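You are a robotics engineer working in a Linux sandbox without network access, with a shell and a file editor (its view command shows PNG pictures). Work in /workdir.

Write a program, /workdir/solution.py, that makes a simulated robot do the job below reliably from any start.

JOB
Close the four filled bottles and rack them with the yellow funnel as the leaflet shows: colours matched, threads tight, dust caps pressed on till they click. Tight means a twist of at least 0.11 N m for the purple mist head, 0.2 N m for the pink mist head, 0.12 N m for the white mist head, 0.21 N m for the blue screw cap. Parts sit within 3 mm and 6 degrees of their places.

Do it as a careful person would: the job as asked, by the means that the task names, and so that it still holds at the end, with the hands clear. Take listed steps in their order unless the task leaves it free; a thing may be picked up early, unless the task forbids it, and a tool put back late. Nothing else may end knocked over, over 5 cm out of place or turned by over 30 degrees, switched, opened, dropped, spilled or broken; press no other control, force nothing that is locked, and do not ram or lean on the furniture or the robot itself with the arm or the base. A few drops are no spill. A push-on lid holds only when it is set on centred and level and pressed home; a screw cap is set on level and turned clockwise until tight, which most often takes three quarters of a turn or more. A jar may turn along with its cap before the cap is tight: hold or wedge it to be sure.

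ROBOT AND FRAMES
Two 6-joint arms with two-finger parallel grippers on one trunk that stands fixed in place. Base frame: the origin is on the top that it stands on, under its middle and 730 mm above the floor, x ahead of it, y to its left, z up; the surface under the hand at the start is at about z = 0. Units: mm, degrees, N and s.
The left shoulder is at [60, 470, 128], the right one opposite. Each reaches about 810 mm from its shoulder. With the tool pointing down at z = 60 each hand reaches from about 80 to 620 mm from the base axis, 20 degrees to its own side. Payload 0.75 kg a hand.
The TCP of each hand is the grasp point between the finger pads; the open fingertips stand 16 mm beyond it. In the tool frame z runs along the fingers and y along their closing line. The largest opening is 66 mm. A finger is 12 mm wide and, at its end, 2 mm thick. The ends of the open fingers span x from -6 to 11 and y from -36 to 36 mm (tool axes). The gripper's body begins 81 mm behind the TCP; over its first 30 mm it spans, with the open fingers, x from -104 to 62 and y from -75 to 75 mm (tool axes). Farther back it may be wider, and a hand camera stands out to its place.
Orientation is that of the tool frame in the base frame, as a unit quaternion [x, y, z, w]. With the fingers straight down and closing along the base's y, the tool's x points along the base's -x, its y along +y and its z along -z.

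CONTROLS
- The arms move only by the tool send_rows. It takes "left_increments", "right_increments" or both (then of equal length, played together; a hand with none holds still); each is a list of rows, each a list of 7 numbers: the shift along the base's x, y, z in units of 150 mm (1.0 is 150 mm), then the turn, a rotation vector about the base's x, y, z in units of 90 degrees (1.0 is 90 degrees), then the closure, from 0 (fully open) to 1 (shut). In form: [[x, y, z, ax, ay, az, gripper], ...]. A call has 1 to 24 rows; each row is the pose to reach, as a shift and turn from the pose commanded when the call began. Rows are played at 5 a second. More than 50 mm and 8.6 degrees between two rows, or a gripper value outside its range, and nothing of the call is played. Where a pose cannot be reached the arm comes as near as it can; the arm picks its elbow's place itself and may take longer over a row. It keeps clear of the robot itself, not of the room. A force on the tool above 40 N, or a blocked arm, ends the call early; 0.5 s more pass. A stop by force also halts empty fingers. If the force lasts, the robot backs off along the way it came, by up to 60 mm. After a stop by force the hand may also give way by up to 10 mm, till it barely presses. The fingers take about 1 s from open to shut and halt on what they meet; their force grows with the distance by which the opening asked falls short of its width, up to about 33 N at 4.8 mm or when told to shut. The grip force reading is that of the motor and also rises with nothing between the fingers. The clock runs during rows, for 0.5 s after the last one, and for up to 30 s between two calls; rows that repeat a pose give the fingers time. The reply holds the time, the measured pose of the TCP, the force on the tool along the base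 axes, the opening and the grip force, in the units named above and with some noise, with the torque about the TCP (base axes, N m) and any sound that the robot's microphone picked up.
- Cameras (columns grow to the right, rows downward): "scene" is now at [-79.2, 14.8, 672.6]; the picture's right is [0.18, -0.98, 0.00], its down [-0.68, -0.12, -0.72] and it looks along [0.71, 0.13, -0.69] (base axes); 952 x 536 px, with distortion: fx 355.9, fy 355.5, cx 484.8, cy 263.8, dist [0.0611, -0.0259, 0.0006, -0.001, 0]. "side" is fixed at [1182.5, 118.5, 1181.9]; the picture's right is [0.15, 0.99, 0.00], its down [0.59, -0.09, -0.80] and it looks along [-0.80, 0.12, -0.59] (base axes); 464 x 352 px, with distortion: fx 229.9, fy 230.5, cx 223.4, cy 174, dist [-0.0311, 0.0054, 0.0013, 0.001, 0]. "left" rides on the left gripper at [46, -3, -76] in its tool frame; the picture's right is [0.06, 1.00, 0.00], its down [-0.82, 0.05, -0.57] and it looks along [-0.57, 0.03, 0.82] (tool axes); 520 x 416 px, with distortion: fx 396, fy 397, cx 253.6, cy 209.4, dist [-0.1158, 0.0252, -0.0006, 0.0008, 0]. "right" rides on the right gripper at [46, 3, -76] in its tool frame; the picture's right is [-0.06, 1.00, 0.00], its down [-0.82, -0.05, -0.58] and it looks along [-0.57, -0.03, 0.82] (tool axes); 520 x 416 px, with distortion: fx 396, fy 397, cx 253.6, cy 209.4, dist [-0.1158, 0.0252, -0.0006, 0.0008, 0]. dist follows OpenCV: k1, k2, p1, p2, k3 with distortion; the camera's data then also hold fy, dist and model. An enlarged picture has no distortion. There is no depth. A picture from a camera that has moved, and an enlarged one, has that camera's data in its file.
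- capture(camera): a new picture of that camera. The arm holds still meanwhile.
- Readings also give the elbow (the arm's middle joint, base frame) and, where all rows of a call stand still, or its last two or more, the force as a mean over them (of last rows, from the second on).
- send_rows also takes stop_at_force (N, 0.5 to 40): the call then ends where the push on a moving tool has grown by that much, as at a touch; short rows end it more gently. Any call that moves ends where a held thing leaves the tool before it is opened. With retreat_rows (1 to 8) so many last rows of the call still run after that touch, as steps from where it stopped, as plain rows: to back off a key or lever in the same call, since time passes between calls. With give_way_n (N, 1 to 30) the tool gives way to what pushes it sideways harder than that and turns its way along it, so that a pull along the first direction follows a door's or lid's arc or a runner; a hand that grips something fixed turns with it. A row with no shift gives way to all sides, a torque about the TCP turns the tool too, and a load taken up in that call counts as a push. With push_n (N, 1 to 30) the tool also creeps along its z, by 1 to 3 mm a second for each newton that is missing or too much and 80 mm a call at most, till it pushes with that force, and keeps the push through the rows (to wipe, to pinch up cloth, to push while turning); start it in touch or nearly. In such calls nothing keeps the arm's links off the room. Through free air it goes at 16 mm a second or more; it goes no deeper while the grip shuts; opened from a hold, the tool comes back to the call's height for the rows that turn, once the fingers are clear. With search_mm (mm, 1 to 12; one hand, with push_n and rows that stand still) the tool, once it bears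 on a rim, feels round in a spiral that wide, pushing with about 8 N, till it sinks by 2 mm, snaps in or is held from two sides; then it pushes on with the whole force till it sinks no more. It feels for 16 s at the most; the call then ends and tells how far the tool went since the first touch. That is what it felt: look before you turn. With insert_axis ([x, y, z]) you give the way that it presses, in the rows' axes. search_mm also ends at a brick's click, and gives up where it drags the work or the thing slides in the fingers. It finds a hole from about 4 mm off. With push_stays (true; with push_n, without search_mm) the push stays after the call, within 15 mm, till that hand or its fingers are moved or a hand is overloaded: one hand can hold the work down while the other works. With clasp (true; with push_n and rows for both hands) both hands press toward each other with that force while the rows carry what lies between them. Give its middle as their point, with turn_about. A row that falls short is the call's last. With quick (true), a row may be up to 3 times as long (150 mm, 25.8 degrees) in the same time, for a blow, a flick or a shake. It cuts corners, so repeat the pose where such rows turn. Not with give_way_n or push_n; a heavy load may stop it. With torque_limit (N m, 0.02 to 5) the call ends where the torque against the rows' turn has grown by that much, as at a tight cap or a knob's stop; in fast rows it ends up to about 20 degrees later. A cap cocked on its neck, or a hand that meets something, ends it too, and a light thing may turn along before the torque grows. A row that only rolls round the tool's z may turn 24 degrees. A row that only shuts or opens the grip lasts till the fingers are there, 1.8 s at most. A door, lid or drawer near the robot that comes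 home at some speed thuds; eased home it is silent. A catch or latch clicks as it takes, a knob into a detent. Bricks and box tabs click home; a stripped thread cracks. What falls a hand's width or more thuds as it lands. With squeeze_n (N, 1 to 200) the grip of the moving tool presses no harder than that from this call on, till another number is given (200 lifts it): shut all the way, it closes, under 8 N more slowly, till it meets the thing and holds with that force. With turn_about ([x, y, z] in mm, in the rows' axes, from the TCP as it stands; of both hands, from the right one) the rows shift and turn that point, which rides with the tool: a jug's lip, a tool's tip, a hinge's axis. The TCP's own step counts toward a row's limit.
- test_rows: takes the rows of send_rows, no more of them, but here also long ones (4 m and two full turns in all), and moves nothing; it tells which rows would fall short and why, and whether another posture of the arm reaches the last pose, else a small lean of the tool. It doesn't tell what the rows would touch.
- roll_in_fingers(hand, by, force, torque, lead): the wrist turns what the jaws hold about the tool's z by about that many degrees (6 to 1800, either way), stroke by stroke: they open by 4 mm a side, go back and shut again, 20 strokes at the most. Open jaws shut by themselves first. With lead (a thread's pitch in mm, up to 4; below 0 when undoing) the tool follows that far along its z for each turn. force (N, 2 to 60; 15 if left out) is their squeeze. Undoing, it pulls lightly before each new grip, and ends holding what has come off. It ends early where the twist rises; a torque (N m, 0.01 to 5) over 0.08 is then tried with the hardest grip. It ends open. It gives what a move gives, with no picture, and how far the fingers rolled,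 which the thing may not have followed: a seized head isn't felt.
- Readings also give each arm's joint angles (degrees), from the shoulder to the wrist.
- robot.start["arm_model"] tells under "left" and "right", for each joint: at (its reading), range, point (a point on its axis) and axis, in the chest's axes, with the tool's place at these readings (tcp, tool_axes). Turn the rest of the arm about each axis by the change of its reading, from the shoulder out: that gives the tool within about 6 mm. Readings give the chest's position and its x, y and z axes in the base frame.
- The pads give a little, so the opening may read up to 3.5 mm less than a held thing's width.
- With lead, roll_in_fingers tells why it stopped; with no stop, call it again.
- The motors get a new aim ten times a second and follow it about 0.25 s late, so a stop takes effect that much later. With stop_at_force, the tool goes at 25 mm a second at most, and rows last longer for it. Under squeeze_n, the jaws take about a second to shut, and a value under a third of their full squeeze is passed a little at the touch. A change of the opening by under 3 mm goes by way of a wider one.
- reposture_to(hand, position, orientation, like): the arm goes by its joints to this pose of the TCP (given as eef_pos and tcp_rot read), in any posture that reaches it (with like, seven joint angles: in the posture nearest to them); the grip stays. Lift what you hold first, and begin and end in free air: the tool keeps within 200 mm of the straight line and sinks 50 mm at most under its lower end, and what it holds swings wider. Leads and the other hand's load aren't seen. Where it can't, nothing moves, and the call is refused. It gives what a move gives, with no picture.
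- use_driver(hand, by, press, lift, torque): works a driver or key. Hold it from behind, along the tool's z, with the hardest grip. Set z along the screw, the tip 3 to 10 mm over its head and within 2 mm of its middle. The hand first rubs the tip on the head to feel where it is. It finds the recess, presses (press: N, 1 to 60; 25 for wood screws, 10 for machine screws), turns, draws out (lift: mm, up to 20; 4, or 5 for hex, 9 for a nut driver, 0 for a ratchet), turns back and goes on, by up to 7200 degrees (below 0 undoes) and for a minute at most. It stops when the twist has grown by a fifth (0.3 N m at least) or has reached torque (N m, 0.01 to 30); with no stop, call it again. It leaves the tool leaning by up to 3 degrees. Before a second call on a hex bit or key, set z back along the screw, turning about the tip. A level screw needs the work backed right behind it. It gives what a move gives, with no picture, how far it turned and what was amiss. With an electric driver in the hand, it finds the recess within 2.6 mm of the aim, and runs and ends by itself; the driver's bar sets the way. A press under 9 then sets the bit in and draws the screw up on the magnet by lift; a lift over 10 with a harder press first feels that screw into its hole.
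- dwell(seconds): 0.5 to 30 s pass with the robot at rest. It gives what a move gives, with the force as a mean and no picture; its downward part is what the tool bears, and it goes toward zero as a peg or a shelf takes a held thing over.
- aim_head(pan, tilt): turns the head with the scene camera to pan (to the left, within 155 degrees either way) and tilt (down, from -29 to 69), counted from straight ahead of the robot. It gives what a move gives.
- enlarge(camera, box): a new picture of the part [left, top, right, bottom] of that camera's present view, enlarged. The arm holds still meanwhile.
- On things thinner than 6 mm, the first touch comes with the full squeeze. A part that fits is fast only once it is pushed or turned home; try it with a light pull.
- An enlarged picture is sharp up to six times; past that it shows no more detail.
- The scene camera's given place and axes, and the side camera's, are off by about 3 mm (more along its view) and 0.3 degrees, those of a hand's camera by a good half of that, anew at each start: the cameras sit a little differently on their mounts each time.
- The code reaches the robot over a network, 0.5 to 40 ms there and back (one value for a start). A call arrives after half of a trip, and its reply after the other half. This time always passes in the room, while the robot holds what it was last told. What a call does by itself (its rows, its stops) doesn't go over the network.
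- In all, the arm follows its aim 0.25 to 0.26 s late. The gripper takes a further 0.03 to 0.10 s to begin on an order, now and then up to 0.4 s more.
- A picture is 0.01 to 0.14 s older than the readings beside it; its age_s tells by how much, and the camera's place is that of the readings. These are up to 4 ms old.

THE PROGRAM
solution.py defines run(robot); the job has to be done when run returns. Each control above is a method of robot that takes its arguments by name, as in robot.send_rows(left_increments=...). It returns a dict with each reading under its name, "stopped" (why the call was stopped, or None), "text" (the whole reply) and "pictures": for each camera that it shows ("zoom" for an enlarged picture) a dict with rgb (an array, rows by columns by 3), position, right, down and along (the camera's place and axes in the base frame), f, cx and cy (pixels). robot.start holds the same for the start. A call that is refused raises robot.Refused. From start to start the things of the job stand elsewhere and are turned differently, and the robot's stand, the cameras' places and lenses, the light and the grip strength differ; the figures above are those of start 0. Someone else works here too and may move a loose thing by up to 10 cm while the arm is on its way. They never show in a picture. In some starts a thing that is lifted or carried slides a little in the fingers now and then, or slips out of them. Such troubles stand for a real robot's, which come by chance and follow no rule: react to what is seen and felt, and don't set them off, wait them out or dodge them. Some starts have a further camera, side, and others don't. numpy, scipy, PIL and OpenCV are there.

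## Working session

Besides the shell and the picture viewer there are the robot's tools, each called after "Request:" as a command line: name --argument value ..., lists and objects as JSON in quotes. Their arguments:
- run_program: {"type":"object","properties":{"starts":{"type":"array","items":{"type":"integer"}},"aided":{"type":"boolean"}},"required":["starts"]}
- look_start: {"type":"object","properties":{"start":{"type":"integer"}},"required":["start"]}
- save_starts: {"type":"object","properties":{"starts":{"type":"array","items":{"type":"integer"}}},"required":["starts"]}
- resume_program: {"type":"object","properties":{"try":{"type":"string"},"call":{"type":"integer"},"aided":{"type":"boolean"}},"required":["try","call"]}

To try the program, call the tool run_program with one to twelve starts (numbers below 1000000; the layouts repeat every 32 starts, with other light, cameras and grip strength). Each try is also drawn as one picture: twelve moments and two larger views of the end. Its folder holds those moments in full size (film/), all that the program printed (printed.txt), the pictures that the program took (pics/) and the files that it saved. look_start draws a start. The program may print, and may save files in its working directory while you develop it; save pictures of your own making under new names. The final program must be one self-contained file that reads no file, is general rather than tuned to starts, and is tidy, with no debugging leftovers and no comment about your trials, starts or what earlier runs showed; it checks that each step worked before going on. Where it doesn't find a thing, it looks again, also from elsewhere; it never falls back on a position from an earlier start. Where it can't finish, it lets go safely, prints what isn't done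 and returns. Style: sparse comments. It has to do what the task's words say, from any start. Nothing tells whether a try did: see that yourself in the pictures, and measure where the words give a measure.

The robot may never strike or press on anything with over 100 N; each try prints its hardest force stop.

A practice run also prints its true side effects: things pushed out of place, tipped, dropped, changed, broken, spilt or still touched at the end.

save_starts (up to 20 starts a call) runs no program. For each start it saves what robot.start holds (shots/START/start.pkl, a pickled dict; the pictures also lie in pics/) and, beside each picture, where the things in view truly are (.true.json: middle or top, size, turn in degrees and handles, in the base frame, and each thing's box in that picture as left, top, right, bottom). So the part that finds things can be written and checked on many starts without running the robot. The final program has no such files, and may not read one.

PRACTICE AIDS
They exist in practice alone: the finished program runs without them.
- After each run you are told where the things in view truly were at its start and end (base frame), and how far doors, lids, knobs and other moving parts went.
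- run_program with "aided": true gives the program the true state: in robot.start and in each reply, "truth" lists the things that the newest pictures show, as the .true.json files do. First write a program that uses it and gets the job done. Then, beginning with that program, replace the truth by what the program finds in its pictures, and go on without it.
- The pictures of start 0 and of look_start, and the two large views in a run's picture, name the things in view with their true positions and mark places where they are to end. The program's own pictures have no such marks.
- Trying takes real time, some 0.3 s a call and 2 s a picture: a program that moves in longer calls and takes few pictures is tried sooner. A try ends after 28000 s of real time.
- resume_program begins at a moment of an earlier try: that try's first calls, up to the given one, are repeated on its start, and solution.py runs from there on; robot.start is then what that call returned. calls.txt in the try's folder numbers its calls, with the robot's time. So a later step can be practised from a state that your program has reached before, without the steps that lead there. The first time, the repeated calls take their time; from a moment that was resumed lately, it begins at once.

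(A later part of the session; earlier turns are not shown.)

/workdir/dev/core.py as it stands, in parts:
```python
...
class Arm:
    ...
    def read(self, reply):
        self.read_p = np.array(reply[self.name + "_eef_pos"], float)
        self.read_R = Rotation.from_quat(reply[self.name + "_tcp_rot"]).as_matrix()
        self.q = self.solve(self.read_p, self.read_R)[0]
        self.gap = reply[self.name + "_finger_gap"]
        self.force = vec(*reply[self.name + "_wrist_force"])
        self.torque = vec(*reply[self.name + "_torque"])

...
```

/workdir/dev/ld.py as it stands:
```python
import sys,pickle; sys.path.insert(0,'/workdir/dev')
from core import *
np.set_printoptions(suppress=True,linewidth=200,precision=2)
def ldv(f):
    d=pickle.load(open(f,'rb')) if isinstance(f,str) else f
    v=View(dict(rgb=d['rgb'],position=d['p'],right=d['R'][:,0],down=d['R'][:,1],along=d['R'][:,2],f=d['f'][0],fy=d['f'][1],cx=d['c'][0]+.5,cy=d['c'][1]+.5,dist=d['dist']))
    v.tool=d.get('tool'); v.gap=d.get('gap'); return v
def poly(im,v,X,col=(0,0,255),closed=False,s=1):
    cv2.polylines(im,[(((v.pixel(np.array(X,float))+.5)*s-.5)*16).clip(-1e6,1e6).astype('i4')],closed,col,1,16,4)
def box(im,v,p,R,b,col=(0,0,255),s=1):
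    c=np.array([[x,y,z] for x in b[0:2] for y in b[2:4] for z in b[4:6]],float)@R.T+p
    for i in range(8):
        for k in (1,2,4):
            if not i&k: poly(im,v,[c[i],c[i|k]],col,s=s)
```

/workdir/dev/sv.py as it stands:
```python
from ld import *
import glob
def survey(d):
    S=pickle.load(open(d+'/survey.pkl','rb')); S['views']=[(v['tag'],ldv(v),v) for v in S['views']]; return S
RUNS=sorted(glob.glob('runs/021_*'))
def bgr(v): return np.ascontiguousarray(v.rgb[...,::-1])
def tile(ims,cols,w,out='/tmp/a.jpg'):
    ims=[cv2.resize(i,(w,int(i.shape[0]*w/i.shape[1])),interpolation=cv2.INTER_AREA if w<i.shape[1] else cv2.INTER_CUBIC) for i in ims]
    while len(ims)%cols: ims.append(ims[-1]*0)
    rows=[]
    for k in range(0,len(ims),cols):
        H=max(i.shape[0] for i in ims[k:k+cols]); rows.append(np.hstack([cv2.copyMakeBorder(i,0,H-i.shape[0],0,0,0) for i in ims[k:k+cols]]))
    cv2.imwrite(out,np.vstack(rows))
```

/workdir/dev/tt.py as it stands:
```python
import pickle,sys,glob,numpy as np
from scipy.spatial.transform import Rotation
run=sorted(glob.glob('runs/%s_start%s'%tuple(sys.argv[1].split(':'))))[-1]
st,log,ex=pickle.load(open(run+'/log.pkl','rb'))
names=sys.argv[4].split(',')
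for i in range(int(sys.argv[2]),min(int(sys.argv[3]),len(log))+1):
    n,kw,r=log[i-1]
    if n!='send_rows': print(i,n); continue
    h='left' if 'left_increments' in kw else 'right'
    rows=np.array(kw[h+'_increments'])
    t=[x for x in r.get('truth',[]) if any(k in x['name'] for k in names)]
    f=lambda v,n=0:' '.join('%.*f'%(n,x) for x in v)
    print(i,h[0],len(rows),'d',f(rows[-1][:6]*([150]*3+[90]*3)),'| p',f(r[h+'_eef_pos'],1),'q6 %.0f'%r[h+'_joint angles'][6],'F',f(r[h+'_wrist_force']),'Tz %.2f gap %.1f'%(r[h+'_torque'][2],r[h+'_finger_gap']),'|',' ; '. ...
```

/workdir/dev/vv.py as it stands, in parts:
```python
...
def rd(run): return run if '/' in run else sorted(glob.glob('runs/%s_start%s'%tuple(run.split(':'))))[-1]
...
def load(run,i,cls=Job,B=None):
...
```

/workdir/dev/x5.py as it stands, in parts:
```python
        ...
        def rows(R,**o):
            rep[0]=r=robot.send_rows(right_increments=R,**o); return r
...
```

```bash
cd /workdir && ./py dev/tt.py 027:129 209 221 "funnel" | cut -c1-200;  ./py dev/tt.py 027:76 270 283 "funnel" | cut -c1-200; for s in 135 136 137 138 95 111 151 155; do awk '/PICK yellow/{c++} c>=1{print} /DONE yellow/{exit}' runs/027_start$s/out.txt | grep "PICK\|lower\|shut" | cut -c1-110; done
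```

```text
209 r 3 d 4 2 -7 0 0 0 | p 215.0 -275.9 100.6 q6 -34 F 1 2 0 Tz -0.05 gap 50.1 | yel 214 -281 65 t1 y178.0 
210 r 3 d 1 1 1 0 -0 0 | p 214.7 -275.2 101.3 q6 -34 F 0 -0 -1 Tz -0.03 gap 50.1 | yel 213 -280 65 t1 y178.0 
211 r 3 d -0 1 1 0 -0 -0 | p 215.0 -272.4 103.1 q6 -34 F 2 3 0 Tz 0.00 gap 50.1 | yel 214 -277 67 t1 y178.0 
212 r 3 d -1 -1 -1 -0 0 -0 | p 213.2 -275.6 100.2 q6 -34 F 1 1 -0 Tz -0.02 gap 50.1 | yel 212 -280 64 t1 y178.0 
213 r 3 d 2 1 2 0 -0 -0 | p 214.5 -274.1 103.2 q6 -34 F 1 2 -1 Tz 0.02 gap 50.1 | yel 214 -279 67 t1 y178.0 
214 r 6 d 1 -1 -15 0 0 -0 | p 218.0 -271.2 95.3 q6 -34 F 2 2 14 Tz -0.02 gap 49.7 | yel 216 -276 62 t2 y178.0 
215 r 20 d 0 0 0 -0 0 0 | p 218.4 -273.5 90.1 q6 -34 F 4 1 7 Tz -0.05 gap 47.4 | yel 213 -279 61 t9 y176.0 
216 r 4 d -0 0 -13 0 0 0 | p 216.7 -274.0 76.0 q6 -34 F 2 1 2 Tz 0.04 gap 42.1 | yel 204 -280 61 t24 y173.0 
217 capture
218 r 1 d 0 0 0 0 0 0 | p 216.1 -273.9 75.8 q6 -34 F -0 -1 -1 Tz 0.03 gap 65.8 | yel 212 -268 47 t70 y114.0 
219 r 6 d -1 5 45 -0 -0 -0 | p 214.0 -269.9 119.7 q6 -34 F 0 -1 -1 Tz -0.02 gap 65.8 | yel 212 -268 47 t70 y114.0 
220 enlarge
221 capture
270 r 3 d 0 3 -9 -0 -0 -0 | p 213.3 -231.1 100.9 q6 -25 F -1 -0 -2 Tz 0.02 gap 48.5 | yel 213 -231 66 t1 y47.0 
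271 r 3 d 1 1 -0 0 -0 0 | p 213.5 -230.7 101.0 q6 -25 F 0 -1 -1 Tz -0.04 gap 48.5 | yel 213 -231 66 t1 y47.0 
272 r 3 d 0 1 0 0 -0 0 | p 214.5 -229.0 100.9 q6 -25 F 2 3 0 Tz 0.00 gap 48.5 | yel 215 -228 66 t1 y48.0 
273 r 3 d -1 -1 0 -0 0 0 | p 214.0 -230.4 101.2 q6 -25 F 1 -0 -0 Tz -0.03 gap 48.5 | yel 214 -230 66 t1 y47.0 
274 r 3 d 0 1 0 0 0 -0 | p 213.2 -229.5 101.2 q6 -25 F -1 1 -1 Tz -0.02 gap 48.5 | yel 213 -229 66 t1 y47.0 
275 r 4 d 0 -0 -14 -0 -0 0 | p 216.3 -227.8 95.2 q6 -24 F -3 -5 9 Tz -0.03 gap 48.5 | yel 216 -227 62 t2 y46.0 
276 r 20 d 0 0 0 -0 -0 -0 | p 215.6 -228.5 90.5 q6 -24 F 1 2 6 Tz -0.05 gap 46.5 | yel 211 -227 62 t10 y46.0 
277 r 4 d 0 0 -13 -0 -0 -0 | p 218.6 -227.7 82.4 q6 -24 F 1 -2 9 Tz -0.01 gap 44.3 | yel 212 -227 62 t13 y46.0 
278 capture
279 r 3 d 2 1 4 1 -1 -0 | p 218.9 -227.2 82.3 q6 -24 F 3 3 7 Tz 0.00 gap 43.8 | yel 212 -227 62 t14 y46.0 
280 r 1 d 0 0 0 0 0 0 | p 218.4 -227.1 82.2 q6 -24 F -1 -1 -0 Tz 0.05 gap 65.3 | yel 289 -337 34 t171 y-13.0 
281 r 6 d -2 6 45 0 0 0 | p 215.8 -220.9 123.6 q6 -24 F 0 0 -1 Tz -0.03 gap 65.3 | yel 290 -338 34 t171 y-13.0 
282 enlarge
283 capture
176|306 PICK yellow funnel [466 -341 -0] [0.0 0.0 1.0] right tilt 0 low 48.0 skew 0 cost 13 w771
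189|324   shut gap 48.5 F[0 1 -0]
201|340   lower from [0.3 -0.3 25.8] to [1.0 -0.2 12.6] F [1 -0 -0]
202|341   lower from [1.0 -0.2 12.6] to [0.2 0.4 0.1] F [1 2 6]
181|295 PICK yellow funnel [459 -175 -1] [0.0 0.0 1.0] right tilt 0 low 48.0 skew 0 cost 17 w761
192|317   shut gap 49.9 F[1 1 1]
204|334   lower from [0.1 0.1 25.0] to [0.4 0.3 13.3] F [1 1 -1]
205|335   lower from [0.4 0.3 13.3] to [0.4 0.5 -0.2] F [2 2 7]
155|266 PICK yellow funnel [430 -403 -0] [0.0 0.0 1.0] right tilt 0 low 48.0 skew 0 cost 20 w672
164|284   shut gap 48.6 F[-1 0 0]
176|298   lower from [0.3 1.1 25.8] to [-0.1 -0.4 10.8] F [2 1 -0]
177|300   lower from [-0.1 -0.4 10.8] to [0.5 0.5 0.1] F [1 0 0]
193|336 PICK yellow funnel [470 -112 -0] [0.0 0.0 1.0] right tilt 0 low 48.0 skew 0 cost 17 w879
204|357   shut gap 49.8 F[2 1 0]
217|374   lower from [0.7 0.7 26.4] to [-0.2 -0.2 12.1] F [2 3 2]
218|376   lower from [-0.2 -0.2 12.1] to [0.3 -0.2 0.4] F [1 -0 4]
181|298 PICK yellow funnel [468 -158 -0] [0.0 0.0 1.0] right tilt 0 low 48.0 skew 0 cost 16 w771
191|313   shut gap 50.1 F[0 1 -0]
204|332   lower from [-0.4 0.1 25.4] to [0.2 0.8 12.2] F [-0 1 0]
205|333   lower from [0.2 0.8 12.2] to [0.4 -0.5 -0.2] F [-2 -2 -2]
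137|229 PICK yellow funnel [482 -46 -1] [0.0 0.0 1.0] right tilt -20 low 48.0 skew 0 cost 20 w595
148|246   shut gap 48.4 F[-1 0 -1]
161|262   lower from [-1.1 1.5 25.1] to [-0.6 1.0 13.3] F [-2 -0 -0]
162|264   lower from [-0.6 1.0 13.3] to [0.8 1.0 0.0] F [-1 -3 10]
125|211 PICK yellow funnel [490 -257 -1] [0.0 0.0 1.0] right tilt 0 low 48.0 skew 0 cost 13 w581
137|231   shut gap 49.7 F[-0 -0 1]
149|247   lower from [-1.6 -0.5 25.8] to [0.2 1.0 11.6] F [2 2 0]
150|248   lower from [0.2 1.0 11.6] to [-0.7 -0.7 0.1] F [-3 -3 -2]
133|256 PICK yellow funnel [454 -348 0] [0.0 0.0 1.0] right tilt 0 low 48.0 skew 0 cost 14 w701
142|273   shut gap 50.1 F[2 0 0]
154|290   lower from [0.3 1.0 26.0] to [0.0 0.0 12.8] F [1 1 0]
155|291   lower from [0.0 0.0 12.8] to [0.1 0.8 0.5] F [-1 -0 6]
```

```bash
cd /workdir && ./py dev/vv.py 3 027:129:60,61,63 027:76:79,80,88
```

```text
(no output)
```

View /tmp/a.jpg

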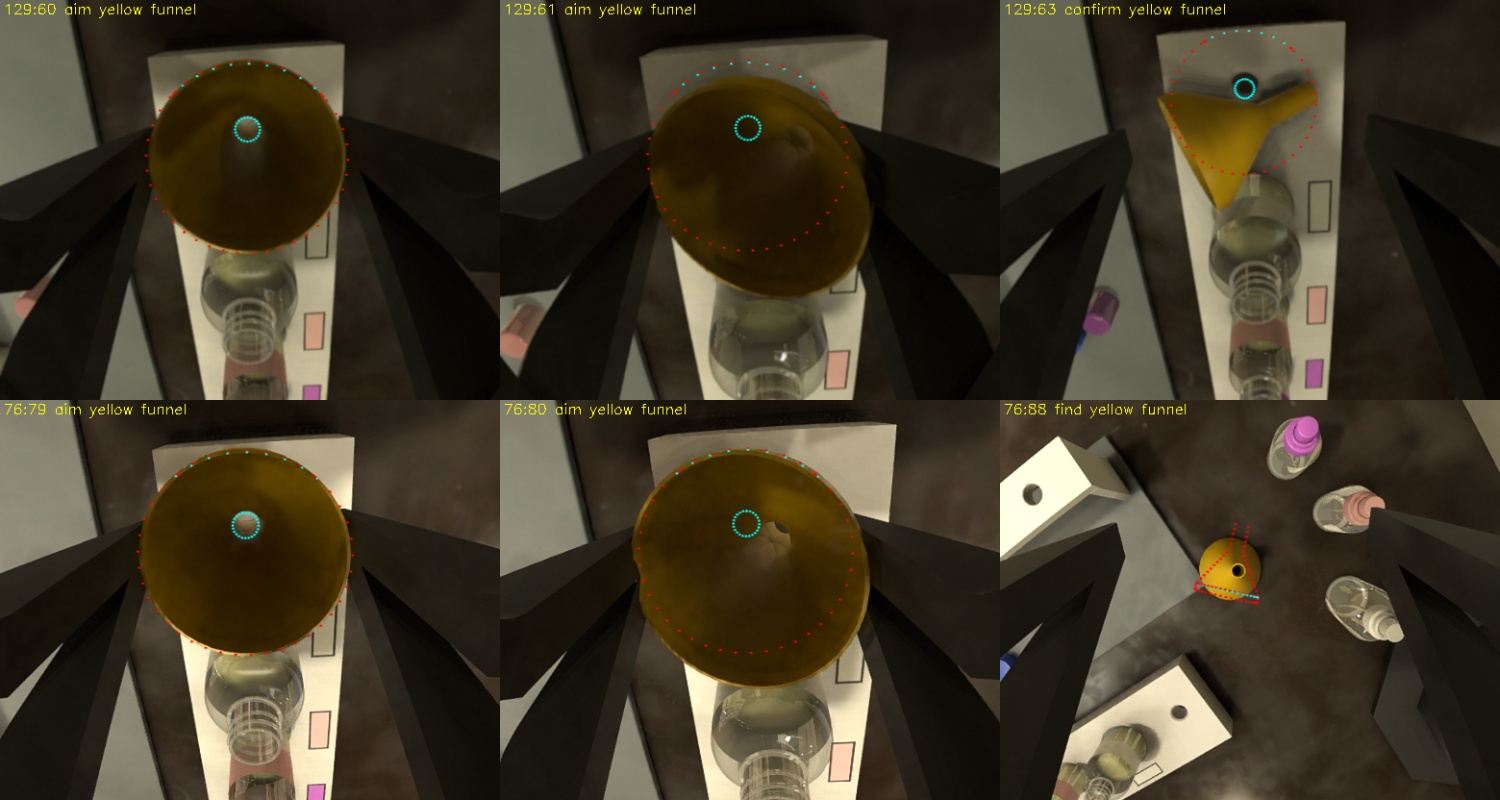

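```bash
cd /workdir && for f in runs/027*/out.txt; do awk -v f=$f '/PICK/{n=$3" "$4} /lower from/{gsub(/[\[\]]/,""); if ($6>15 && $6<40 && $10>($6-9)) print substr(f,10,8), n, $0}' $f; done | cut -c1-130; grep -h "HOOK.*OK" runs/027*/out.txt | cut -c1-170 | head -34
```

```text
start129 yellow funnel 214|338   lower from -0.7 0.7 26.8 to 3.0 3.5 18.7 F 2 2 14
start137 purple-banded bottle 45|100   lower from 0.0 -0.6 26.9 to 1.3 -1.4 20.2 F 2 -2 4
start137 white-banded bottle 112|203   lower from 0.0 -0.1 28.1 to 2.1 1.2 20.8 F -4 -5 11
start137 white-banded bottle 120|216   lower from 0.3 0.3 27.4 to 2.2 1.8 20.7 F -0 -4 8
start138 purple-banded bottle 101|202   lower from -0.4 -0.4 27.4 to -0.3 -1.0 21.9 F -1 8 -2
start151 refill bottle 119|202   lower from -0.3 -0.1 27.2 to 1.1 -1.8 18.7 F -2 5 -4
start76/ purple-banded bottle 138|267   lower from 0.4 -0.1 27.3 to -0.1 -1.0 19.0 F -2 5 2
start76/ white-banded bottle 185|340   lower from -0.1 0.7 31.8 to 1.4 -1.1 31.3 F -2 -2 12
start76/ white-banded bottle 237|418   lower from -0.2 -0.4 28.1 to 0.1 -0.7 19.8 F 2 -8 2
start76/ yellow funnel 275|474   lower from -0.6 0.3 25.6 to 2.5 2.0 19.7 F -3 -5 9
197|310   HOOK pur 1 OK 10 (3.5 -1.1 -0.1 F-0 b0) (0.7 -1.2 -0.0 F-1 b0) (-5.4 -0.7 -2.9 F0 b4) (-3.3 -0.8 -7.3 F5 b2) [3 -1 5] t2 y-58
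307|466   HOOK pin 1 OK 8 (4.1 1.1 0.2 F1 b0) (-0.7 1.0 0.1 F-0 b1) (-4.7 -0.7 -4.0 F0 b4) (-4.1 0.0 -6.2 F-0 b4) [4 -0 5] t4 y-60
390|586   HOOK whi 1 OK 8 (4.8 0.4 0.8 F-1 b1) (-2.4 0.6 0.9 F0 b3) (-4.9 -1.6 -2.2 F2 b3) (-2.1 -1.6 -6.2 F7 b1) [1 2 4] t1 y-79
451|682   HOOK blu -1 OK 9 (4.6 -0.0 1.0 F0 b0) (-1.8 0.9 2.2 F0 b3) (-5.4 -0.2 -4.9 F-2 b4) (-2.7 0.4 -8.0 F-3 b2) [4 5 5] t2 y-98
232|381   HOOK pur 1 OK 6 (4.6 1.2 0.6 F-4 b0) (-0.8 0.8 0.5 F-4 b0) (-5.8 -1.1 -2.8 F1 b4) (-3.2 -0.1 -6.2 F-2 b2) [3 -2 6] t1 y-59
280|452   HOOK pin 1 OK 6 (3.7 0.1 0.4 F-2 b0) (-0.5 0.5 0.4 F-3 b1) (-6.0 0.1 -4.3 F-2 b4) (-2.8 -0.7 -7.1 F2 b1) [3 -0 4] t1 y-61
326|522   HOOK whi 1 OK 7 (4.0 0.3 0.7 F-0 b0) (-2.9 0.9 0.6 F1 b1) (-3.3 -0.3 -5.2 F-1 b1) (-1.9 -0.6 -7.3 F6 b1) [1 -0 5] t1 y-83
377|600   HOOK blu 1 OK 7 (4.5 0.8 0.1 F1 b0) (-3.8 0.2 0.3 F-2 b1) (-2.4 0.5 -2.8 F-3 b1) (-0.4 -0.1 -5.3 F0 b0) [0 -0 7] t1 y-111
235|377   HOOK pur 1 OK 8 (3.8 0.7 0.2 F-2 b0) (0.1 0.5 0.2 F-1 b0) (-5.5 -0.4 -3.4 F-2 b4) (-2.4 -0.8 -7.4 F0 b1) [1 -1 5] t1 y-59
285|450   HOOK pin 1 OK 5 (4.1 0.9 0.1 F-1 b0) (0.1 0.9 0.2 F1 b1) (-4.0 -0.1 -4.8 F-1 b2) (-3.5 0.4 -6.8 F-3 b2) [2 -1 5] t2 y-60
341|535   HOOK whi 1 OK 9 (4.6 -0.3 -0.4 F0 b0) (-1.9 -0.7 -0.4 F-2 b1) (-5.3 -1.7 -3.8 F-0 b4) (-1.0 -1.5 -6.5 F-2 b1) [2 0 6] t1 y-80
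402|626   HOOK blu 1 OK 7 (4.2 -0.2 1.0 F-0 b0) (-3.8 -0.1 1.2 F1 b4) (-4.1 0.8 -4.2 F0 b2) (-4.2 1.1 -7.4 F0 b2) [3 -3 4] t2 y159
206|339   HOOK pur 1 OK 7 (4.8 0.1 0.4 F-0 b0) (0.6 0.2 0.3 F-4 b0) (-4.9 -1.2 -3.8 F-1 b4) (-1.4 -0.4 -7.5 F-2 b1) [1 0 5] t1 y-55
257|412   HOOK pin 1 OK 9 (3.9 -1.0 0.1 F-2 b0) (-1.5 -1.1 0.4 F-2 b1) (-5.1 -0.4 -4.5 F1 b4) (-3.2 0.6 -6.6 F-1 b2) [2 -0 5] t2 y-60
299|476   HOOK whi 1 OK 5 (4.4 -0.6 0.5 F-1 b0) (-3.6 -0.8 0.9 F-1 b1) (-3.3 -0.4 -4.7 F-0 b1) (-1.2 -0.6 -6.9 F-0 b0) [1 -0 5] t0 y-80
352|560   HOOK blu 1 OK 9 (4.2 0.4 1.1 F-1 b0) (-4.4 0.1 1.5 F-2 b2) (-5.1 0.4 -5.0 F1 b2) (-4.0 -1.3 -7.9 F2 b1) [-3 -3 4] t1 y89
258|429   HOOK pur -1 OK 7 (5.2 -0.9 0.4 F-2 b0) (0.9 -0.9 0.6 F-2 b0) (-5.0 0.9 -3.7 F0 b3) (-2.9 1.1 -6.5 F-0 b2) [-2 2 7] t1 y-58
309|503   HOOK pin 1 OK 8 (5.2 0.9 0.2 F-1 b0) (0.2 0.8 0.1 F-2 b1) (-5.2 0.2 -4.9 F-2 b4) (-3.3 0.4 -7.1 F3 b2) [1 -1 5] t2 y-60
372|593   HOOK whi -1 OK 8 (4.5 -0.1 0.2 F-2 b0) (-3.0 0.1 0.1 F-1 b1) (-4.0 0.6 -4.2 F-0 b3) (-2.2 0.9 -7.2 F3 b2) [-1 1 6] t2 y-80
422|669   HOOK blu 1 OK 6 (4.8 -0.6 1.3 F-4 b0) (-5.1 -0.3 1.0 F-4 b2) (-3.0 -0.4 -5.8 F-0 b1) (-1.0 -1.5 -5.0 F1 b0) [1 1 8] t1 y-90
192|305   HOOK pur -1 OK 9 (5.7 -0.4 0.8 F0 b1) (0.7 -0.4 0.5 F-0 b0) (-5.6 0.5 -3.4 F-3 b4) (-3.9 0.4 -7.2 F2 b3) [-3 1 5] t3 y-58
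238|373   HOOK pin 1 OK 7 (3.1 0.5 0.3 F-1 b0) (-2.6 0.2 0.6 F-2 b1) (-4.9 -1.7 -2.3 F1 b3) (-2.0 -1.4 -7.0 F1 b1) [1 0 5] t1 y-60
297|461   HOOK whi 1 OK 7 (5.8 -0.3 0.5 F0 b1) (-3.4 -0.3 0.5 F-2 b2) (-4.6 -0.7 -3.5 F-3 b3) (-2.2 -0.4 -6.5 F2 b2) [1 -1 6] t2 y-81
352|543   HOOK blu 1 OK 7 (4.8 0.3 -0.0 F-3 b0) (-4.7 0.7 1.4 F-3 b2) (-4.0 0.4 -2.6 F-2 b2) (0.0 0.5 -5.8 F-2 b0) [-0 -0 6] t0 y-40
187|335   HOOK pur 1 OK 6 (5.5 0.7 0.4 F-1 b1) (-0.7 0.6 0.6 F-2 b1) (-6.3 0.1 -3.0 F1 b4) (-3.8 0.4 -7.1 F1 b2) [2 -2 5] t2 y-59
232|407   HOOK pin 1 OK 5 (4.4 -1.1 0.4 F-2 b0) (-0.4 -0.8 0.2 F-1 b1) (-6.3 -0.2 -4.0 F-1 b4) (-3.8 0.5 -7.8 F0 b2) [2 -2 5] t2 y-60
286|487   HOOK whi -1 OK 6 (4.6 -0.0 0.3 F-2 b0) (-2.3 -0.1 0.3 F-3 b1) (-3.2 0.9 -3.7 F-1 b2) (-0.8 0.6 -6.4 F1 b1) [-1 1 5] t1 y-80
336|569   HOOK blu 1 OK 5 (4.1 -0.3 1.1 F-4 b0) (-4.3 -0.7 1.3 F-4 b2) (-3.7 -0.5 -5.3 F-3 b1) (-1.3 0.2 -9.5 F-5 b0) [2 0 3] t0 y-134
236|375   HOOK pur 1 OK 7 (4.7 0.1 0.7 F2 b0) (-0.2 0.2 0.5 F0 b0) (-6.2 -0.8 -2.7 F0 b4) (-3.5 -0.5 -7.2 F4 b2) [3 -0 5] t2 y-58
285|446   HOOK pin 1 OK 5 (4.8 -0.6 0.3 F-3 b0) (-0.5 -0.1 -0.1 F-3 b0) (-5.5 -0.0 -4.3 F1 b3) (-3.2 0.7 -7.1 F-2 b2) [2 -1 5] t2 y-61
338|525   HOOK whi -1 OK 8 (4.2 -0.2 0.2 F-1 b1) (-1.9 -0.3 -0.2 F-1 b1) (-3.2 1.1 -4.8 F1 b2) (-2.7 1.3 -6.6 F1 b2) [-0 2 6] t2 y-79
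394|609   HOOK blu 1 OK 10 (5.1 0.4 1.1 F-2 b0) (-4.6 0.5 0.8 F-1 b2) (-1.7 1.4 -5.3 F1 b1) (-2.6 2.6 -8.5 F-2 b1) [1 -4 3] t1 y34
```

```bash
cd /workdir && grep -B7 -A8 "RECOVER" runs/027_start136/out.txt runs/027_start151/out.txt -h | cut -c1-150; sed -n 3,28p runs/027_start76/out.txt | cut -c1-150; grep -h "stroke" runs/027*/out.txt | awk '{print $3,$4}' | tr '\n' ';'
```

```text
364|571   glance v89 rack moved [0.4 0.0 0.1]
365|571   fit v90 0.18*0.64 moved [-0.3 -0.1 0.0] e[-1 -0 -1] t0/0
365|571 DONE white mist head [1 0 0] t0 y99
368|576   fit v91 0.77*1.00 moved [0.1 -0.2 0.0] e[-0 -0 -1] t0/0
369|576  ends blue screw cap v92 keep [0.0 0.0 1.0] [0.00 0.00 0.04 1.00] e[-0 -0 -1] t0/0
369|576 PICK blue screw cap [459 -368 -0] [0.0 0.0 1.0] right tilt 10 low 3.5 skew 0 cost 21 w1348
373|583   fit v94 0.02*0.01 moved [0.0 0.2 0.0] e[-13 66 -1] t0/0
373|583 RECOVER the blue screw cap is not where it should be
374|585  find blue screw cap merit 0.43 v94
376|588  found blue screw cap 0.60 e[-1 -0 -0] t0/0 v95
378|590   fit v96 0.80*1.00 moved [0.2 -0.3 0.0] e[-1 -1 -1] t0/0
379|590  ends blue screw cap v97 keep [0.0 0.0 1.0] [0.00 0.00 0.03 1.00] e[-1 -1 -1] t0/0
379|590 PICK blue screw cap [471 -435 -0] [0.0 0.0 1.0] right tilt -40 low 3.5 skew 0 cost 31 w1387
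383|596   fit v99 0.76*1.00 moved [0.0 0.0 0.0] e[-1 -1 -1] t0/0
389|605   shut gap 24.5 F[1 1 -0]
391|607   grip v100 0.58*0.84 gap 24.5 dmid [0.0 0.1 -0.4] daxis 0.1 e[-1 -1 0] t0/0
--
377|580   fit v86 0.72*0.97 moved [-0.3 -0.7 -0.1] e[-0 0 0] t0/0
380|583   fit v88 0.74*0.97 moved [-0.5 -0.6 -0.1] e[-0 1 0] t0/0
380|583 DONE blue screw cap [0 -1 -0] t0 y-132
380|583 PICK purple dust cap [272 -134 -0] [0.0 0.0 1.0] right tilt -20 low 7.0 skew 0 cost 25 w1985
384|595   fit v90 0.78*1.00 moved [0.5 -0.1 0.1] e[0 0 -0] t0/0
388|602   shut gap 18.2 F[2 2 1]
390|604   grip v91 0.44*0.86 gap 18.2 dmid [-0.2 0.0 -0.3] daxis 0.1 e[0 0 -1] t0/0
390|604 RECOVER no clear way for the right hand
395|611   grip v93 0.46*0.95 gap 18.2 dmid [0.0 0.0 0.1] daxis 0.1 e[-0 -0 -1] t0/0
398|615   lower from [-0.3 0.5 3.9] to [-0.4 0.3 0.5] F [-2 -1 -2]
400|618 PICK pink dust cap [494 -371 -0] [0.0 0.0 1.0] right tilt 0 low 7.0 skew 0 cost 15 w2123
404|624   fit v95 0.68*0.79 moved [0.1 -0.8 0.0] e[-0 0 -0] t0/0
410|634   shut gap 18.4 F[4 1 -0]
412|636   grip v96 0.63*0.90 gap 18.4 dmid [0.3 0.1 -0.2] daxis 0.0 e[-0 -0 -1] t0/0
416|641   grip v98 0.43*0.84 gap 18.4 dmid [0.1 0.0 -0.2] daxis 0.1 e[1 -0 -0] t0/0
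416|641   host moved [0.3 0.6 0.0] e[0 1 -0] t0/0
28|79   fit v12 0.80*1.00 moved [-0.3 -0.4 0.1] e[-0 1 -1] t90/89
29|79  ends purple dust cap v13 FLIP [0.0 -1.0 0.0] [-0.18 0.30 0.13 1.00] e[-0 1 -1] t90/89
29|79 ASIDE purple dust cap to [329 -276 17] [-0.7 0.7 0.0]
29|79 PICK purple dust cap [334 -324 9] [0.0 -1.0 0.0] right tilt 90 low 6.0 skew 0 cost 45 w248
33|92   fit v15 0.78*0.94 moved [0.4 -0.1 0.2] e[0 1 -0] t90/89
41|104   shut gap 18.2 F[2 -0 -0]
43|106   grip v16 0.57*0.86 gap 18.2 dmid [0.2 -0.1 0.0] daxis 0.3 e[1 0 1] t90/90
46|112   grip v18 0.57*0.74 gap 18.2 dmid [0.0 -0.1 -0.2] daxis 0.2 e[0 1 1] t90/89
48|116   lower from [0.7 -0.4 4.2] to [0.2 0.4 1.3] F [-1 -0 1]
51|119   fit v19 0.80*0.84 moved [1.7 0.8 0.3] e[1 -0 -1] t90/90
53|122   fit v20 0.81*1.00 moved [-0.2 0.2 0.0] e[1 0 -1] t90/90
54|122  ends purple dust cap v21 keep [-0.7 0.7 0.0] [0.26 -0.16 0.06 -1.00] e[1 0 -1] t90/90
54|122 ASIDE purple dust cap to [321 -268 8] [0.0 0.0 1.0]
54|122 PICK purple dust cap [331 -275 17] [-0.7 0.7 0.0] right tilt 50 low 6.0 skew 0 cost 85 w353
57|128   fit v23 0.02*0.07 moved [-0.3 -0.4 0.2] e[-3 -81 -0] t90/90
57|128 RECOVER the purple dust cap is not where it should be
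58|131  find purple dust cap merit 0.76 v23
64|142  found purple dust cap 0.68 e[-0 1 -1] t89/90 v26
66|146   fit v27 0.81*1.00 moved [0.6 -0.1 0.0] e[0 1 -1] t89/90
67|146  ends purple dust cap v28 FLIP [1.0 0.1 0.0] [-0.27 0.03 0.09 1.00] e[0 1 -1] t91/90
67|146 ASIDE purple dust cap to [329 -196 17] [-0.7 0.7 0.0]
67|146 PICK purple dust cap [316 -186 17] [1.0 0.1 0.0] right tilt -100 low 6.0 skew 0 cost 64 w406
70|158   fit v30 0.81*0.88 moved [0.0 0.7 -0.1] e[0 1 -1] t91/90
78|170   shut gap 18.6 F[-2 -1 1]
80|172   grip v31 0.59*0.74 gap 18.6 dmid [-0.9 0.0 -1.0] daxis 0.2 e[0 1 -1] t91/89
84|178   grip v33 0.55*0.88 gap 18.6 dmid [0.2 0.0 -0.4] daxis 0.2 e[1 0 0] t90/89
329 [1;547 TIGHT;329 [0;562 TIGHT;330 [1;557 TIGHT;329 [-0;659 [1;669 TIGHT;329 [0;554 TIGHT;329 [1;556 TIGHT;329 [0;578 TIGHT;329 [-1;446 TIGHT;329 [0;548 TIGHT;329 [0;551 TIGHT;329 [1;566 TIGHT;329 [0;446 TIGHT;330 [0;547 TIGHT;329 [1;546 TIGHT;329 [0;561 TIGHT;329 [4;447 TIGHT;329 [0;546 TIGHT;329 [-0;554 TIGHT;330 [-0;560 TIGHT;329 [0;505 TIGHT;330 [0;546 TIGHT;329 [-0;556 TIGHT;329 [-0;545 TIGHT;330 [0;447 TIGHT;330 [0;548 TIGHT;329 [-0;545 TIGHT;329 [-1;565 TIGHT;329 [2;446 TIGHT;329 [-0;548 TIGHT;330 [-1;547 TIGHT;329 [0;545 TIGHT;329 [1;456 TIGHT;
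```

```bash
cd /workdir && grep -h -A2 -E "^(45\|100|112\|203|120\|216)" runs/027_start137/out.txt | cut -c1-120; grep -h -A1 -E "^101\|202" runs/027_start138/out.txt;  grep -h -A1 -E "^119\|202" runs/027_start151/out.txt; grep -h -A1 -E "^(138\|267|237\|418)" runs/027_start76/out.txt; grep -B8 -A12 "slid in the" runs/027_start76/out.txt | cut -c1-140; ./py dev/tt.py 027:137 110 122 "white-b" | cut -c1-150
```

```text
45|100   lower from [0.0 -0.6 26.9] to [1.3 -1.4 20.2] F [2 -2 4]
48|106   grip v17 0.70*0.83 gap 30.6 dmid [0.2 -0.1 -0.5] daxis 0.7 e[1 0 1] t1/1
54|114   lower from [-0.4 -0.5 27.9] to [-0.3 0.5 12.8] F [-0 -3 0]
--
112|203   lower from [0.0 -0.1 28.1] to [2.1 1.2 20.8] F [-4 -5 11]
115|210   grip v32 0.65*0.56 gap 36.6 dmid [-1.3 0.1 -0.1] daxis 0.6 e[1 -1 1] t1/3
120|216   lower from [0.3 0.3 27.4] to [2.2 1.8 20.7] F [-0 -4 8]
122|222   lower from [1.1 1.2 14.4] to [0.9 1.1 1.9] F [-4 -6 10]
126|226   glance v33 rack moved [-1.4 0.3 -0.4]
101|202   lower from [-0.4 -0.4 27.4] to [-0.3 -1.0 21.9] F [-1 8 -2]
104|208   grip v33 0.88*0.82 gap 31.0 dmid [-0.1 -0.1 0.1] daxis 0.5 e[-0 1 1] t0/1
119|202   lower from [-0.3 -0.1 27.2] to [1.1 -1.8 18.7] F [-2 5 -4]
121|208   lower from [-0.2 -0.8 16.5] to [-0.2 -0.4 0.3] F [0 1 -2]
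138|267   lower from [0.4 -0.1 27.3] to [-0.1 -1.0 19.0] F [-2 5 2]
140|274   lower from [-0.4 -1.0 14.6] to [-0.5 -1.1 0.0] F [0 -0 6]
--
237|418   lower from [-0.2 -0.4 28.1] to [0.1 -0.7 19.8] F [2 -8 2]
240|424   grip v72 0.57*0.68 gap 36.5 dmid [0.2 0.0 0.2] daxis 0.5 e[-0 1 -1] t1/0
168|315   lower from [-0.3 0.5 10.4] to [-0.3 0.8 1.0] F [0 -1 -1]
172|318   fit v56 0.39*0.65 moved [0.1 -0.3 0.0] e[0 -0 0] t0/0
172|318 DONE pink-banded bottle [-0 -0 0] t0 y86
172|318 PICK white-banded bottle [261 182 1] [0.0 0.0 1.0] left tilt -30 low 51.0 skew 0 cost 42 w771
177|328   fit v58 0.56*0.80 moved [-0.5 -0.1 0.1] e[-2 0 1] t0/0
181|335   shut gap 36.5 F[2 -2 -1]
183|337   grip v59 0.34*0.48 gap 15.7 dmid [0.7 -0.2 0.1] daxis 0.5 e[-1 -0 31] t1/0
185|340   lower from [-0.1 0.7 31.8] to [1.4 -1.1 31.3] F [-2 -2 12]
188|344 RECOVER the white-banded bottle slid in the fingers
189|346 PICK refill bottle [404 -3 8] [0.0 0.0 1.0] left tilt -10 low 66.0 skew 0 cost 17 w821
193|354   fit v61 0.09*0.64 moved [-0.6 0.0 -0.1] e[-1 0 0] t0/0
201|366   shut gap 53.1 F[-5 8 -0]
203|369   grip v62 0.10*0.64 gap 53.1 dmid [-0.7 0.3 -0.7] daxis 0.4 e[1 0 -0] t0/1
207|373   grip v64 0.33*0.64 gap 53.1 dmid [-0.4 0.2 0.0] daxis 0.6 e[1 -0 0] t1/0
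210|379   lower from [0.0 0.3 27.6] to [0.5 -1.1 12.0] F [1 1 -3]
211|380   lower from [0.5 -1.1 12.0] to [0.2 -0.3 0.7] F [0 -1 -3]
215|383   fit v66 0.14*0.63 moved [-0.6 0.6 0.0] e[0 1 0] t0/0
215|383 DONE refill bottle [-1 -0 0] t0 y38
215|383 PICK white-banded bottle [260 182 1] [0.0 0.0 1.0] left tilt -30 low 51.0 skew 0 cost 42 w895
219|392   fit v68 0.60*0.78 moved [0.6 -2.6 0.0] e[-1 -0 1] t0/0
224|400   shut gap 36.5 F[0 1 0]
110 r 3 d -0 -1 -1 -0 0 -0 | p 204.2 -214.3 105.8 q6 119 F 0 -2 -2 Tz 0.13 gap 37.2 | whi 215 -217 82 t1 y179.0 
111 r 3 d 0 -0 0 0 0 -0 | p 204.5 -214.9 105.8 q6 119 F 1 -2 -2 Tz 0.15 gap 37.2 | whi 215 -218 82 t1 y179.0 
112 r 4 d 0 -0 -14 -0 -0 -0 | p 206.4 -213.6 98.2 q6 123 F -4 -5 11 Tz -0.18 gap 36.8 | whi 217 -217 76 t1 y-180.0 
113 r 20 d 0 -0 -0 -0 -0 0 | p 206.4 -214.3 95.8 q6 123 F -0 -2 5 Tz -0.17 gap 36.6 | whi 216 -218 74 t3 y-179.0 
114 r 6 d 0 -0 25 0 -0 -0 | p 205.4 -215.6 115.4 q6 116 F 1 -4 -2 Tz 0.22 gap 36.6 | whi 214 -219 93 t3 y-179.0 
115 capture
116 r 4 d -1 1 -11 -0 1 0 | p 203.9 -215.2 104.5 q6 118 F 2 -4 -3 Tz 0.14 gap 36.6 | whi 213 -219 82 t5 y-179.0 
117 r 3 d 0 0 -0 -0 -0 0 | p 204.3 -214.1 105.0 q6 118 F 1 -2 -2 Tz 0.19 gap 36.6 | whi 213 -218 82 t4 y-178.0 
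118 r 3 d -0 -1 -1 0 0 -0 | p 204.6 -214.6 104.5 q6 119 F 1 0 -2 Tz 0.02 gap 36.6 | whi 213 -218 82 t4 y-178.0 
119 r 3 d 0 1 0 0 -0 0 | p 204.3 -214.7 104.0 q6 118 F -1 -2 -2 Tz 0.06 gap 36.6 | whi 213 -218 82 t4 y-178.0 
120 r 4 d -1 0 -14 -0 0 -0 | p 206.0 -213.2 97.1 q6 123 F -0 -4 8 Tz -0.16 gap 36.6 | whi 215 -217 75 t4 y-178.0 
121 r 20 d 0 -0 -0 0 -0 -0 | p 204.8 -213.8 90.6 q6 124 F 0 0 -2 Tz 0.00 gap 36.5 | whi 214 -217 68 t4 y-178.0 
122 r 6 d -0 0 -15 -0 0 -0 | p 204.4 -214.0 77.8 q6 128 F -4 -6 10 Tz -0.05 gap 36.5 | whi 214 -217 56 t4 y-177.0 
```

```bash
cd /workdir && cat > dev/e12.py <<'E'
from vv import *
import re
for s in 111,135,155,138:
    run=rd('027:%d'%s); st,log,ex=pickle.load(open(run+'/log.pkl','rb')); L=open(run+'/out.txt').read(); o=[]
    for m in re.finditer(r'(\d+)\|\d+   HOOK (\w+) (-?1) OK',L):
        n=int(m.group(1))-2; nm,kw,r=log[n-1]; h='left' if 'left_increments' in kw else 'right'
        a=np.array(log[n-2][2][h+'_joint angles']); b=np.array(r[h+'_joint angles']); rows=np.array(kw[h+'_increments'])
        print(s,m.group(2),h,'cmd dq0 max %.2f last %.2f'%(rows[np.abs(rows[:,5]).argmax(),5]*90,rows[-1,5]*90),'got',np.round(b-a,1),'T',r[h+'_torque'])
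E
./py dev/e12.py
```

```text
111 pur right cmd dq0 max -1.31 last -0.97 got [-0.5  0.   0.   0.   0.2  0.   0.2] T [-0.06, 0.16, 0.01]
111 pin right cmd dq0 max -1.51 last -1.18 got [-1.  -0.1  0.   0.   0.3 -0.2  0.1] T [0.04, 0.21, -0.01]
111 whi right cmd dq0 max -2.07 last -1.84 got [-1.3 -0.1  0.   0.  -0.1  0.   0.3] T [0.15, 0.01, 0.02]
111 blu left cmd dq0 max 1.22 last 1.03 got [-0.8 -0.1  0.   0.   0.2 -0.3  0.1] T [-0.22, 0.03, -0.04]
135 pur right cmd dq0 max -1.41 last -1.05 got [-0.9 -0.1  0.   0.   0.3 -0.1  0. ] T [0.28, 0.14, 0.07]
135 pin right cmd dq0 max -1.60 last -1.33 got [-1.1  0.   0.  -0.1  0.7  0.1 -0.4] T [0.23, 0.13, 0.03]
135 whi right cmd dq0 max -1.90 last -1.67 got [-1.6  0.   0.   0.   0.4  0.  -0.1] T [-0.11, 0.16, -0.06]
135 blu left cmd dq0 max -1.21 last -0.97 got [ 1.  -0.1  0.   0.  -0.1 -0.1  0. ] T [-0.1, -0.04, 0.09]
155 pur right cmd dq0 max -1.55 last -1.42 got [-1.   0.   0.   0.   0.2  0.  -0.1] T [0.19, 0.15, 0.08]
155 pin right cmd dq0 max -1.59 last -1.51 got [-1.1  0.   0.  -0.1  0.6  0.  -0.3] T [0.21, 0.13, 0.04]
155 whi right cmd dq0 max 1.89 last 1.75 got [ 1.6  0.   0.   0.  -0.4  0.   0.2] T [0.07, -0.19, -0.02]
155 blu right cmd dq0 max -1.20 last -1.02 got [-1.  -0.1  0.   0.   0.  -0.1 -0.1] T [0.22, -0.08, 0.08]
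138 pur right cmd dq0 max 1.58 last 1.42 got [ 0.8 -0.1  0.   0.  -0.5  0.   0. ] T [0.0, -0.15, -0.01]
138 pin right cmd dq0 max -1.59 last -1.35 got [-1.   0.   0.  -0.1  0.3  0.   0. ] T [0.22, 0.11, 0.03]
138 whi right cmd dq0 max 1.97 last 1.76 got [ 1.5  0.   0.   0.  -0.2  0.   0. ] T [-0.02, -0.22, 0.0]
138 blu right cmd dq0 max -1.37 last -1.13 got [-1.2  0.   0.   0.   0.  -0.1 -0.1] T [0.17, -0.07, 0.05]
```

```bash
cd /workdir && grep -i "slid in\|slipped\|ALT(" runs/02[2-7]*/out.txt | cut -c6-150; for f in runs/02[4-7]*/out.txt; do grep -H "grip v" $f | awk '{s=$0; sub(/.*dmid \[/,"",s); split(s,a,/[] ]/); if (a[1]^2+a[2]^2+a[3]^2>6) print substr($0,6,130)}'; done | grep -v ALT | head -20; grep -c "^[0-9]*|[0-9]* PICK" runs/02[4-7]*/out.txt | cut -c6- | tr '\n' ' '
```

```text
023_start0/out.txt:35|76   grip v13 0.78*0.77 ALT(1.19) gap 30.9 dmid [0.3 -0.1 2.5] daxis 0.9 e[0 1 -2] t1/0
023_start0/out.txt:149|243   grip v44 0.71*0.96 ALT(1.41) gap 50.7 dmid [-1.0 0.3 2.3] daxis 4.8 e[0 3 -3] t5/0
023_start0/out.txt:161|259 RECOVER Lost: the yellow funnel has slipped out of the fingers
023_start1/out.txt:235|460   grip v72 0.72*0.96 ALT(1.39) gap 50.1 dmid [-2.3 0.0 1.5] daxis 33.1 e[0 14 1] t33/0
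023_start10/out.txt:101|217   grip v37 0.85*0.63 ALT(0.42) gap 30.4 dmid [-1.5 0.1 1.9] daxis 0.9 e[1 -1 0] t0/0
023_start10/out.txt:205|375   grip v63 0.74*0.86 ALT(1.32) gap 50.8 dmid [-3.3 0.0 5.1] daxis 9.7 e[-6 -1 -5] t9/0
023_start10/out.txt:217|392 RECOVER Trouble: the yellow funnel slid in the fingers
023_start10/out.txt:229|408   grip v66 0.79*0.93 ALT(1.45) gap 50.7 dmid [-1.0 -0.2 -0.7] daxis 30.0 e[-13 -1 -2] t28/0
023_start10/out.txt:233|441   grip v68 0.74*0.96 ALT(1.46) gap 50.7 dmid [1.1 0.4 -3.0] daxis 5.8 e[-14 -1 -5] t6/28
023_start11/out.txt:158|290   grip v47 0.73*0.96 ALT(1.01) gap 50.6 dmid [-3.4 -0.2 4.8] daxis 10.4 e[-1 5 -5] t11/1
023_start12/out.txt:81|162   grip v29 0.73*0.88 ALT(1.32) gap 30.5 dmid [-0.7 -0.2 2.0] daxis 1.2 e[0 -2 -2] t1/0
023_start12/out.txt:130|254   grip v41 0.65*0.79 ALT(1.15) gap 36.6 dmid [0.7 0.2 1.1] daxis 2.1 e[1 0 -0] t2/0
023_start12/out.txt:143|276   grip v44 0.63*0.63 ALT(0.56) gap 36.6 dmid [3.6 0.2 -2.2] daxis 9.7 e[0 1 -1] t10/6
023_start12/out.txt:208|374   grip v57 0.69*0.97 ALT(1.38) gap 49.3 dmid [-3.3 -0.2 5.8] daxis 3.7 e[5 -0 -6] t3/1
023_start12/out.txt:220|391 RECOVER Trouble: the yellow funnel slid in the fingers
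023_start19/out.txt:42|95   grip v15 0.49*0.96 ALT(1.16) gap 18.6 dmid [0.6 0.0 -0.8] daxis 4.1 e[-1 -0 1] t94/89
023_start19/out.txt:61|128   grip v21 0.41*0.89 ALT(1.07) gap 18.3 dmid [-2.1 -0.1 6.0] daxis 17.0 e[3 -4 -4] t74/89
023_start19/out.txt:73|144 RECOVER Trouble: the white dust cap slid in the fingers
023_start19/out.txt:85|163   grip v24 0.70*0.82 ALT(1.24) gap 18.0 dmid [1.6 -0.1 -3.5] daxis 5.8 e[-1 0 3] t92/90
023_start19/out.txt:310|748   grip v84 0.75*0.82 ALT(1.07) gap 50.5 dmid [-4.0 0.0 5.8] daxis 13.3 e[-1 7 -6] t13/0
023_start19/out.txt:322|763 RECOVER Trouble: the yellow funnel slid in the fingers
023_start19/out.txt:332|778   grip v87 0.65*0.82 ALT(0.70) gap 47.7 dmid [-0.7 -0.1 -2.8] daxis 7.9 e[6 1 -6] t11/8
023_start31/out.txt:97|241   grip v34 0.67*0.80 ALT(1.07) gap 30.0 dmid [-0.4 0.0 -1.8] daxis 0.5 e[-0 0 -0] t1/1
023_start31/out.txt:205|402   grip v62 0.70*0.88 ALT(1.30) gap 50.5 dmid [-1.7 0.1 3.0] daxis 5.5 e[-3 1 -3] t6/0
023_start31/out.txt:216|431 RECOVER Lost: the yellow funnel has slipped out of the fingers
023_start4/out.txt:153|257   grip v41 0.73*0.93 ALT(1.38) gap 50.6 dmid [-2.0 0.0 2.5] daxis 5.8 e[-4 0 -3] t6/0
023_start6/out.txt:63|106   grip v25 0.70*0.99 ALT(0.98) gap 18.2 dmid [1.2 0.1 -3.7] daxis 3.0 e[-0 -0 3] t87/90
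023_start6/out.txt:191|303   grip v61 0.72*0.93 ALT(1.31) gap 50.1 dmid [-3.1 0.1 4.9] daxis 9.3 e[3 4 -5] t9/0
023_start6/out.txt:202|316 RECOVER Lost: the yellow funnel has slipped out of the fingers
023_start8/out.txt:47|97   grip v19 0.45*0.90 ALT(0.98) gap 18.4 dmid [2.0 0.4 -2.4] daxis 2.8 e[-0 -1 2] t92/89
023_start8/out.txt:73|132   grip v27 0.68*0.91 ALT(0.96) gap 18.3 dmid [-1.7 0.5 0.6] daxis 0.9 e[0 -0 -0] t90/88
023_start8/out.txt:102|176   grip v35 0.85*0.80 ALT(1.28) gap 30.3 dmid [-0.9 0.2 0.8] daxis 1.0 e[1 0 -1] t1/1
023_start8/out.txt:200|349   grip v63 0.25*0.66 ALT(0.63) gap 51.7 dmid [-0.8 0.1 31.1] daxis 0.2 e[1 1 -31] t0/1
023_start8/out.txt:228|402   grip v70 0.68*0.96 ALT(0.93) gap 49.1 dmid [-4.9 -0.2 5.0] daxis 4.6 e[-2 4 -4] t4/3
024_start64/out.txt:327|482   grip v79 0.59*0.81 ALT(0.90) gap 19.6 dmid [-1.0 -0.1 2.8] daxis 2.9 e[-1 -0 -0] t3/1
024_start66/out.txt:387|558   grip v81 0.65*1.00 ALT(1.11) gap 24.5 dmid [3.3 0.3 -4.5] daxis 30.4 e[-1 -3 4] t30/5
024_start69/out.txt:88|154   grip v31 0.73*0.72 ALT(0.75) gap 30.1 dmid [-0.2 0.3 1.6] daxis 0.8 e[1 0 0] t1/0
024_start69/out.txt:336|499   grip v83 0.37*0.89 ALT(0.84) gap 19.0 dmid [1.6 -0.1 -2.6] daxis 4.6 e[1 -0 2] t5/4
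024_start69/out.txt:501|732   grip v106 0.70*1.00 ALT(1.23) gap 24.2 dmid [0.0 0.1 0.3] daxis 3.3 e[-1 -1 -1] t3/4
024_start69/out.txt:675|964   grip v138 0.52*0.92 ALT(0.83) gap 18.2 dmid [-5.7 -0.3 0.9] daxis 25.9 e[-5 1 -3] t26/1
024_start69/out.txt:690|985   grip v142 0.34*0.92 ALT(0.87) gap 18.2 dmid [2.5 0.4 -2.4] daxis 0.7 e[-3 -0 -1] t0/21
024_start75/out.txt:190|283   grip v54 0.42*0.68 ALT(0.52) gap 19.5 dmid [-1.4 0.4 3.5] daxis 4.7 e[2 -1 -5] t5/7
024_start75/out.txt:492|750   grip v103 0.64*0.49 ALT(0.31) gap 23.3 dmid [4.7 -0.1 -1.5] daxis 11.8 e[-3 -6 -8] t100/87
024_start75/out.txt:494|756 RECOVER Lost: the blue screw cap has slipped out of the fingers
024_start78/out.txt:453|733   grip v117 0.35*0.84 ALT(0.49) gap 19.8 dmid [1.4 -0.3 -1.0] daxis 8.7 e[1 -0 -1] t9/9
024_start78/out.txt:470|752   grip v121 0.36*0.61 ALT(0.40) gap 19.8 dmid [4.9 0.3 -3.0] daxis 24.0 e[2 -3 4] t24/19
024_start82/out.txt:647|939   grip v142 0.45*1.00 ALT(1.03) gap 18.0 dmid [-8.6 -0.1 5.7] daxis 30.0 e[9 -3 -7] t30/2
026_start134/out.txt:61|165   grip v22 0.70*0.99 ALT(0.84) gap 18.1 dmid [0.9 0.2 -4.0] daxis 3.5 e[1 1 3] t88/90
026_start134/out.txt:218|561   grip v58 0.13*0.70 ALT(0.51) gap 51.6 dmid [3.2 -0.1 -4.2] daxis 20.9 e[-1 -4 2] t21/16
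026_start150/out.txt:69|183   grip v23 0.77*0.78 ALT(0.51) gap 30.2 dmid [17.5 0.0 19.4] daxis 1.9 e[-0 -0 -0] t2/0
027_start136/out.txt:68|134   grip v26 0.44*0.89 ALT(0.79) gap 18.2 dmid [0.6 0.2 -1.8] daxis 4.2 e[0 -1 -0] t4/4
027_start138/out.txt:96|194   grip v32 0.85*0.73 ALT(0.75) gap 30.7 dmid [-1.0 -0.2 -0.5] daxis 0.8 e[-0 1 2] t1/1
027_start155/out.txt:427|700   grip v104 0.56*1.00 ALT(0.23) gap 18.5 dmid [-2.5 0.0 -2.3] daxis 1.5 e[-3 -0 -1] t1/0
027_start76/out.txt:188|344 RECOVER the white-banded bottle slid in the fingers
027_start129/out.txt:43|95   grip v16 0.58*0.68 gap 18.6 dmid [-2.2 0.0 -1.2] daxis 0.3 e[2 1 1] t88/87
024_start64/out.txt:12 024_start66/out.txt:14 024_start68/out.txt:9 024_start69/out.txt:17 024_start75/out.txt:14 024_start76/out.txt:0 024_start78/out.txt:18 024_start82/out.txt:16 024_start83/out.txt:13 024_start95/out.txt:0 025_start109/out.txt:4 025_start111/out.txt:0 025_start112/out.txt:4 025_start96/out.txt:4 025_start98/out.txt:4 026_start111/out.txt:0 026_start129/out.txt:0 026_start131/out.txt:12 026_start134/out.txt:14 026_start135/out.txt:0 026_start136/out.txt:0 026_start137/out.txt:0 026_start138/out.txt:0 026_start141/out.txt:0 026_start150/out.txt:11 026_start76/out.txt:0 026_start95/out.txt:0 027_start111/out.txt:12 027_start129/out.txt:7 027_start135/out.txt:14 027_start136/out.txt:15 027_start137/out.txt:12 027_start138/out.txt:14 027_start151/out.txt:13 027_start155/out.txt:12 027_start76/out.txt:11 027_start95/out.txt:14 
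```

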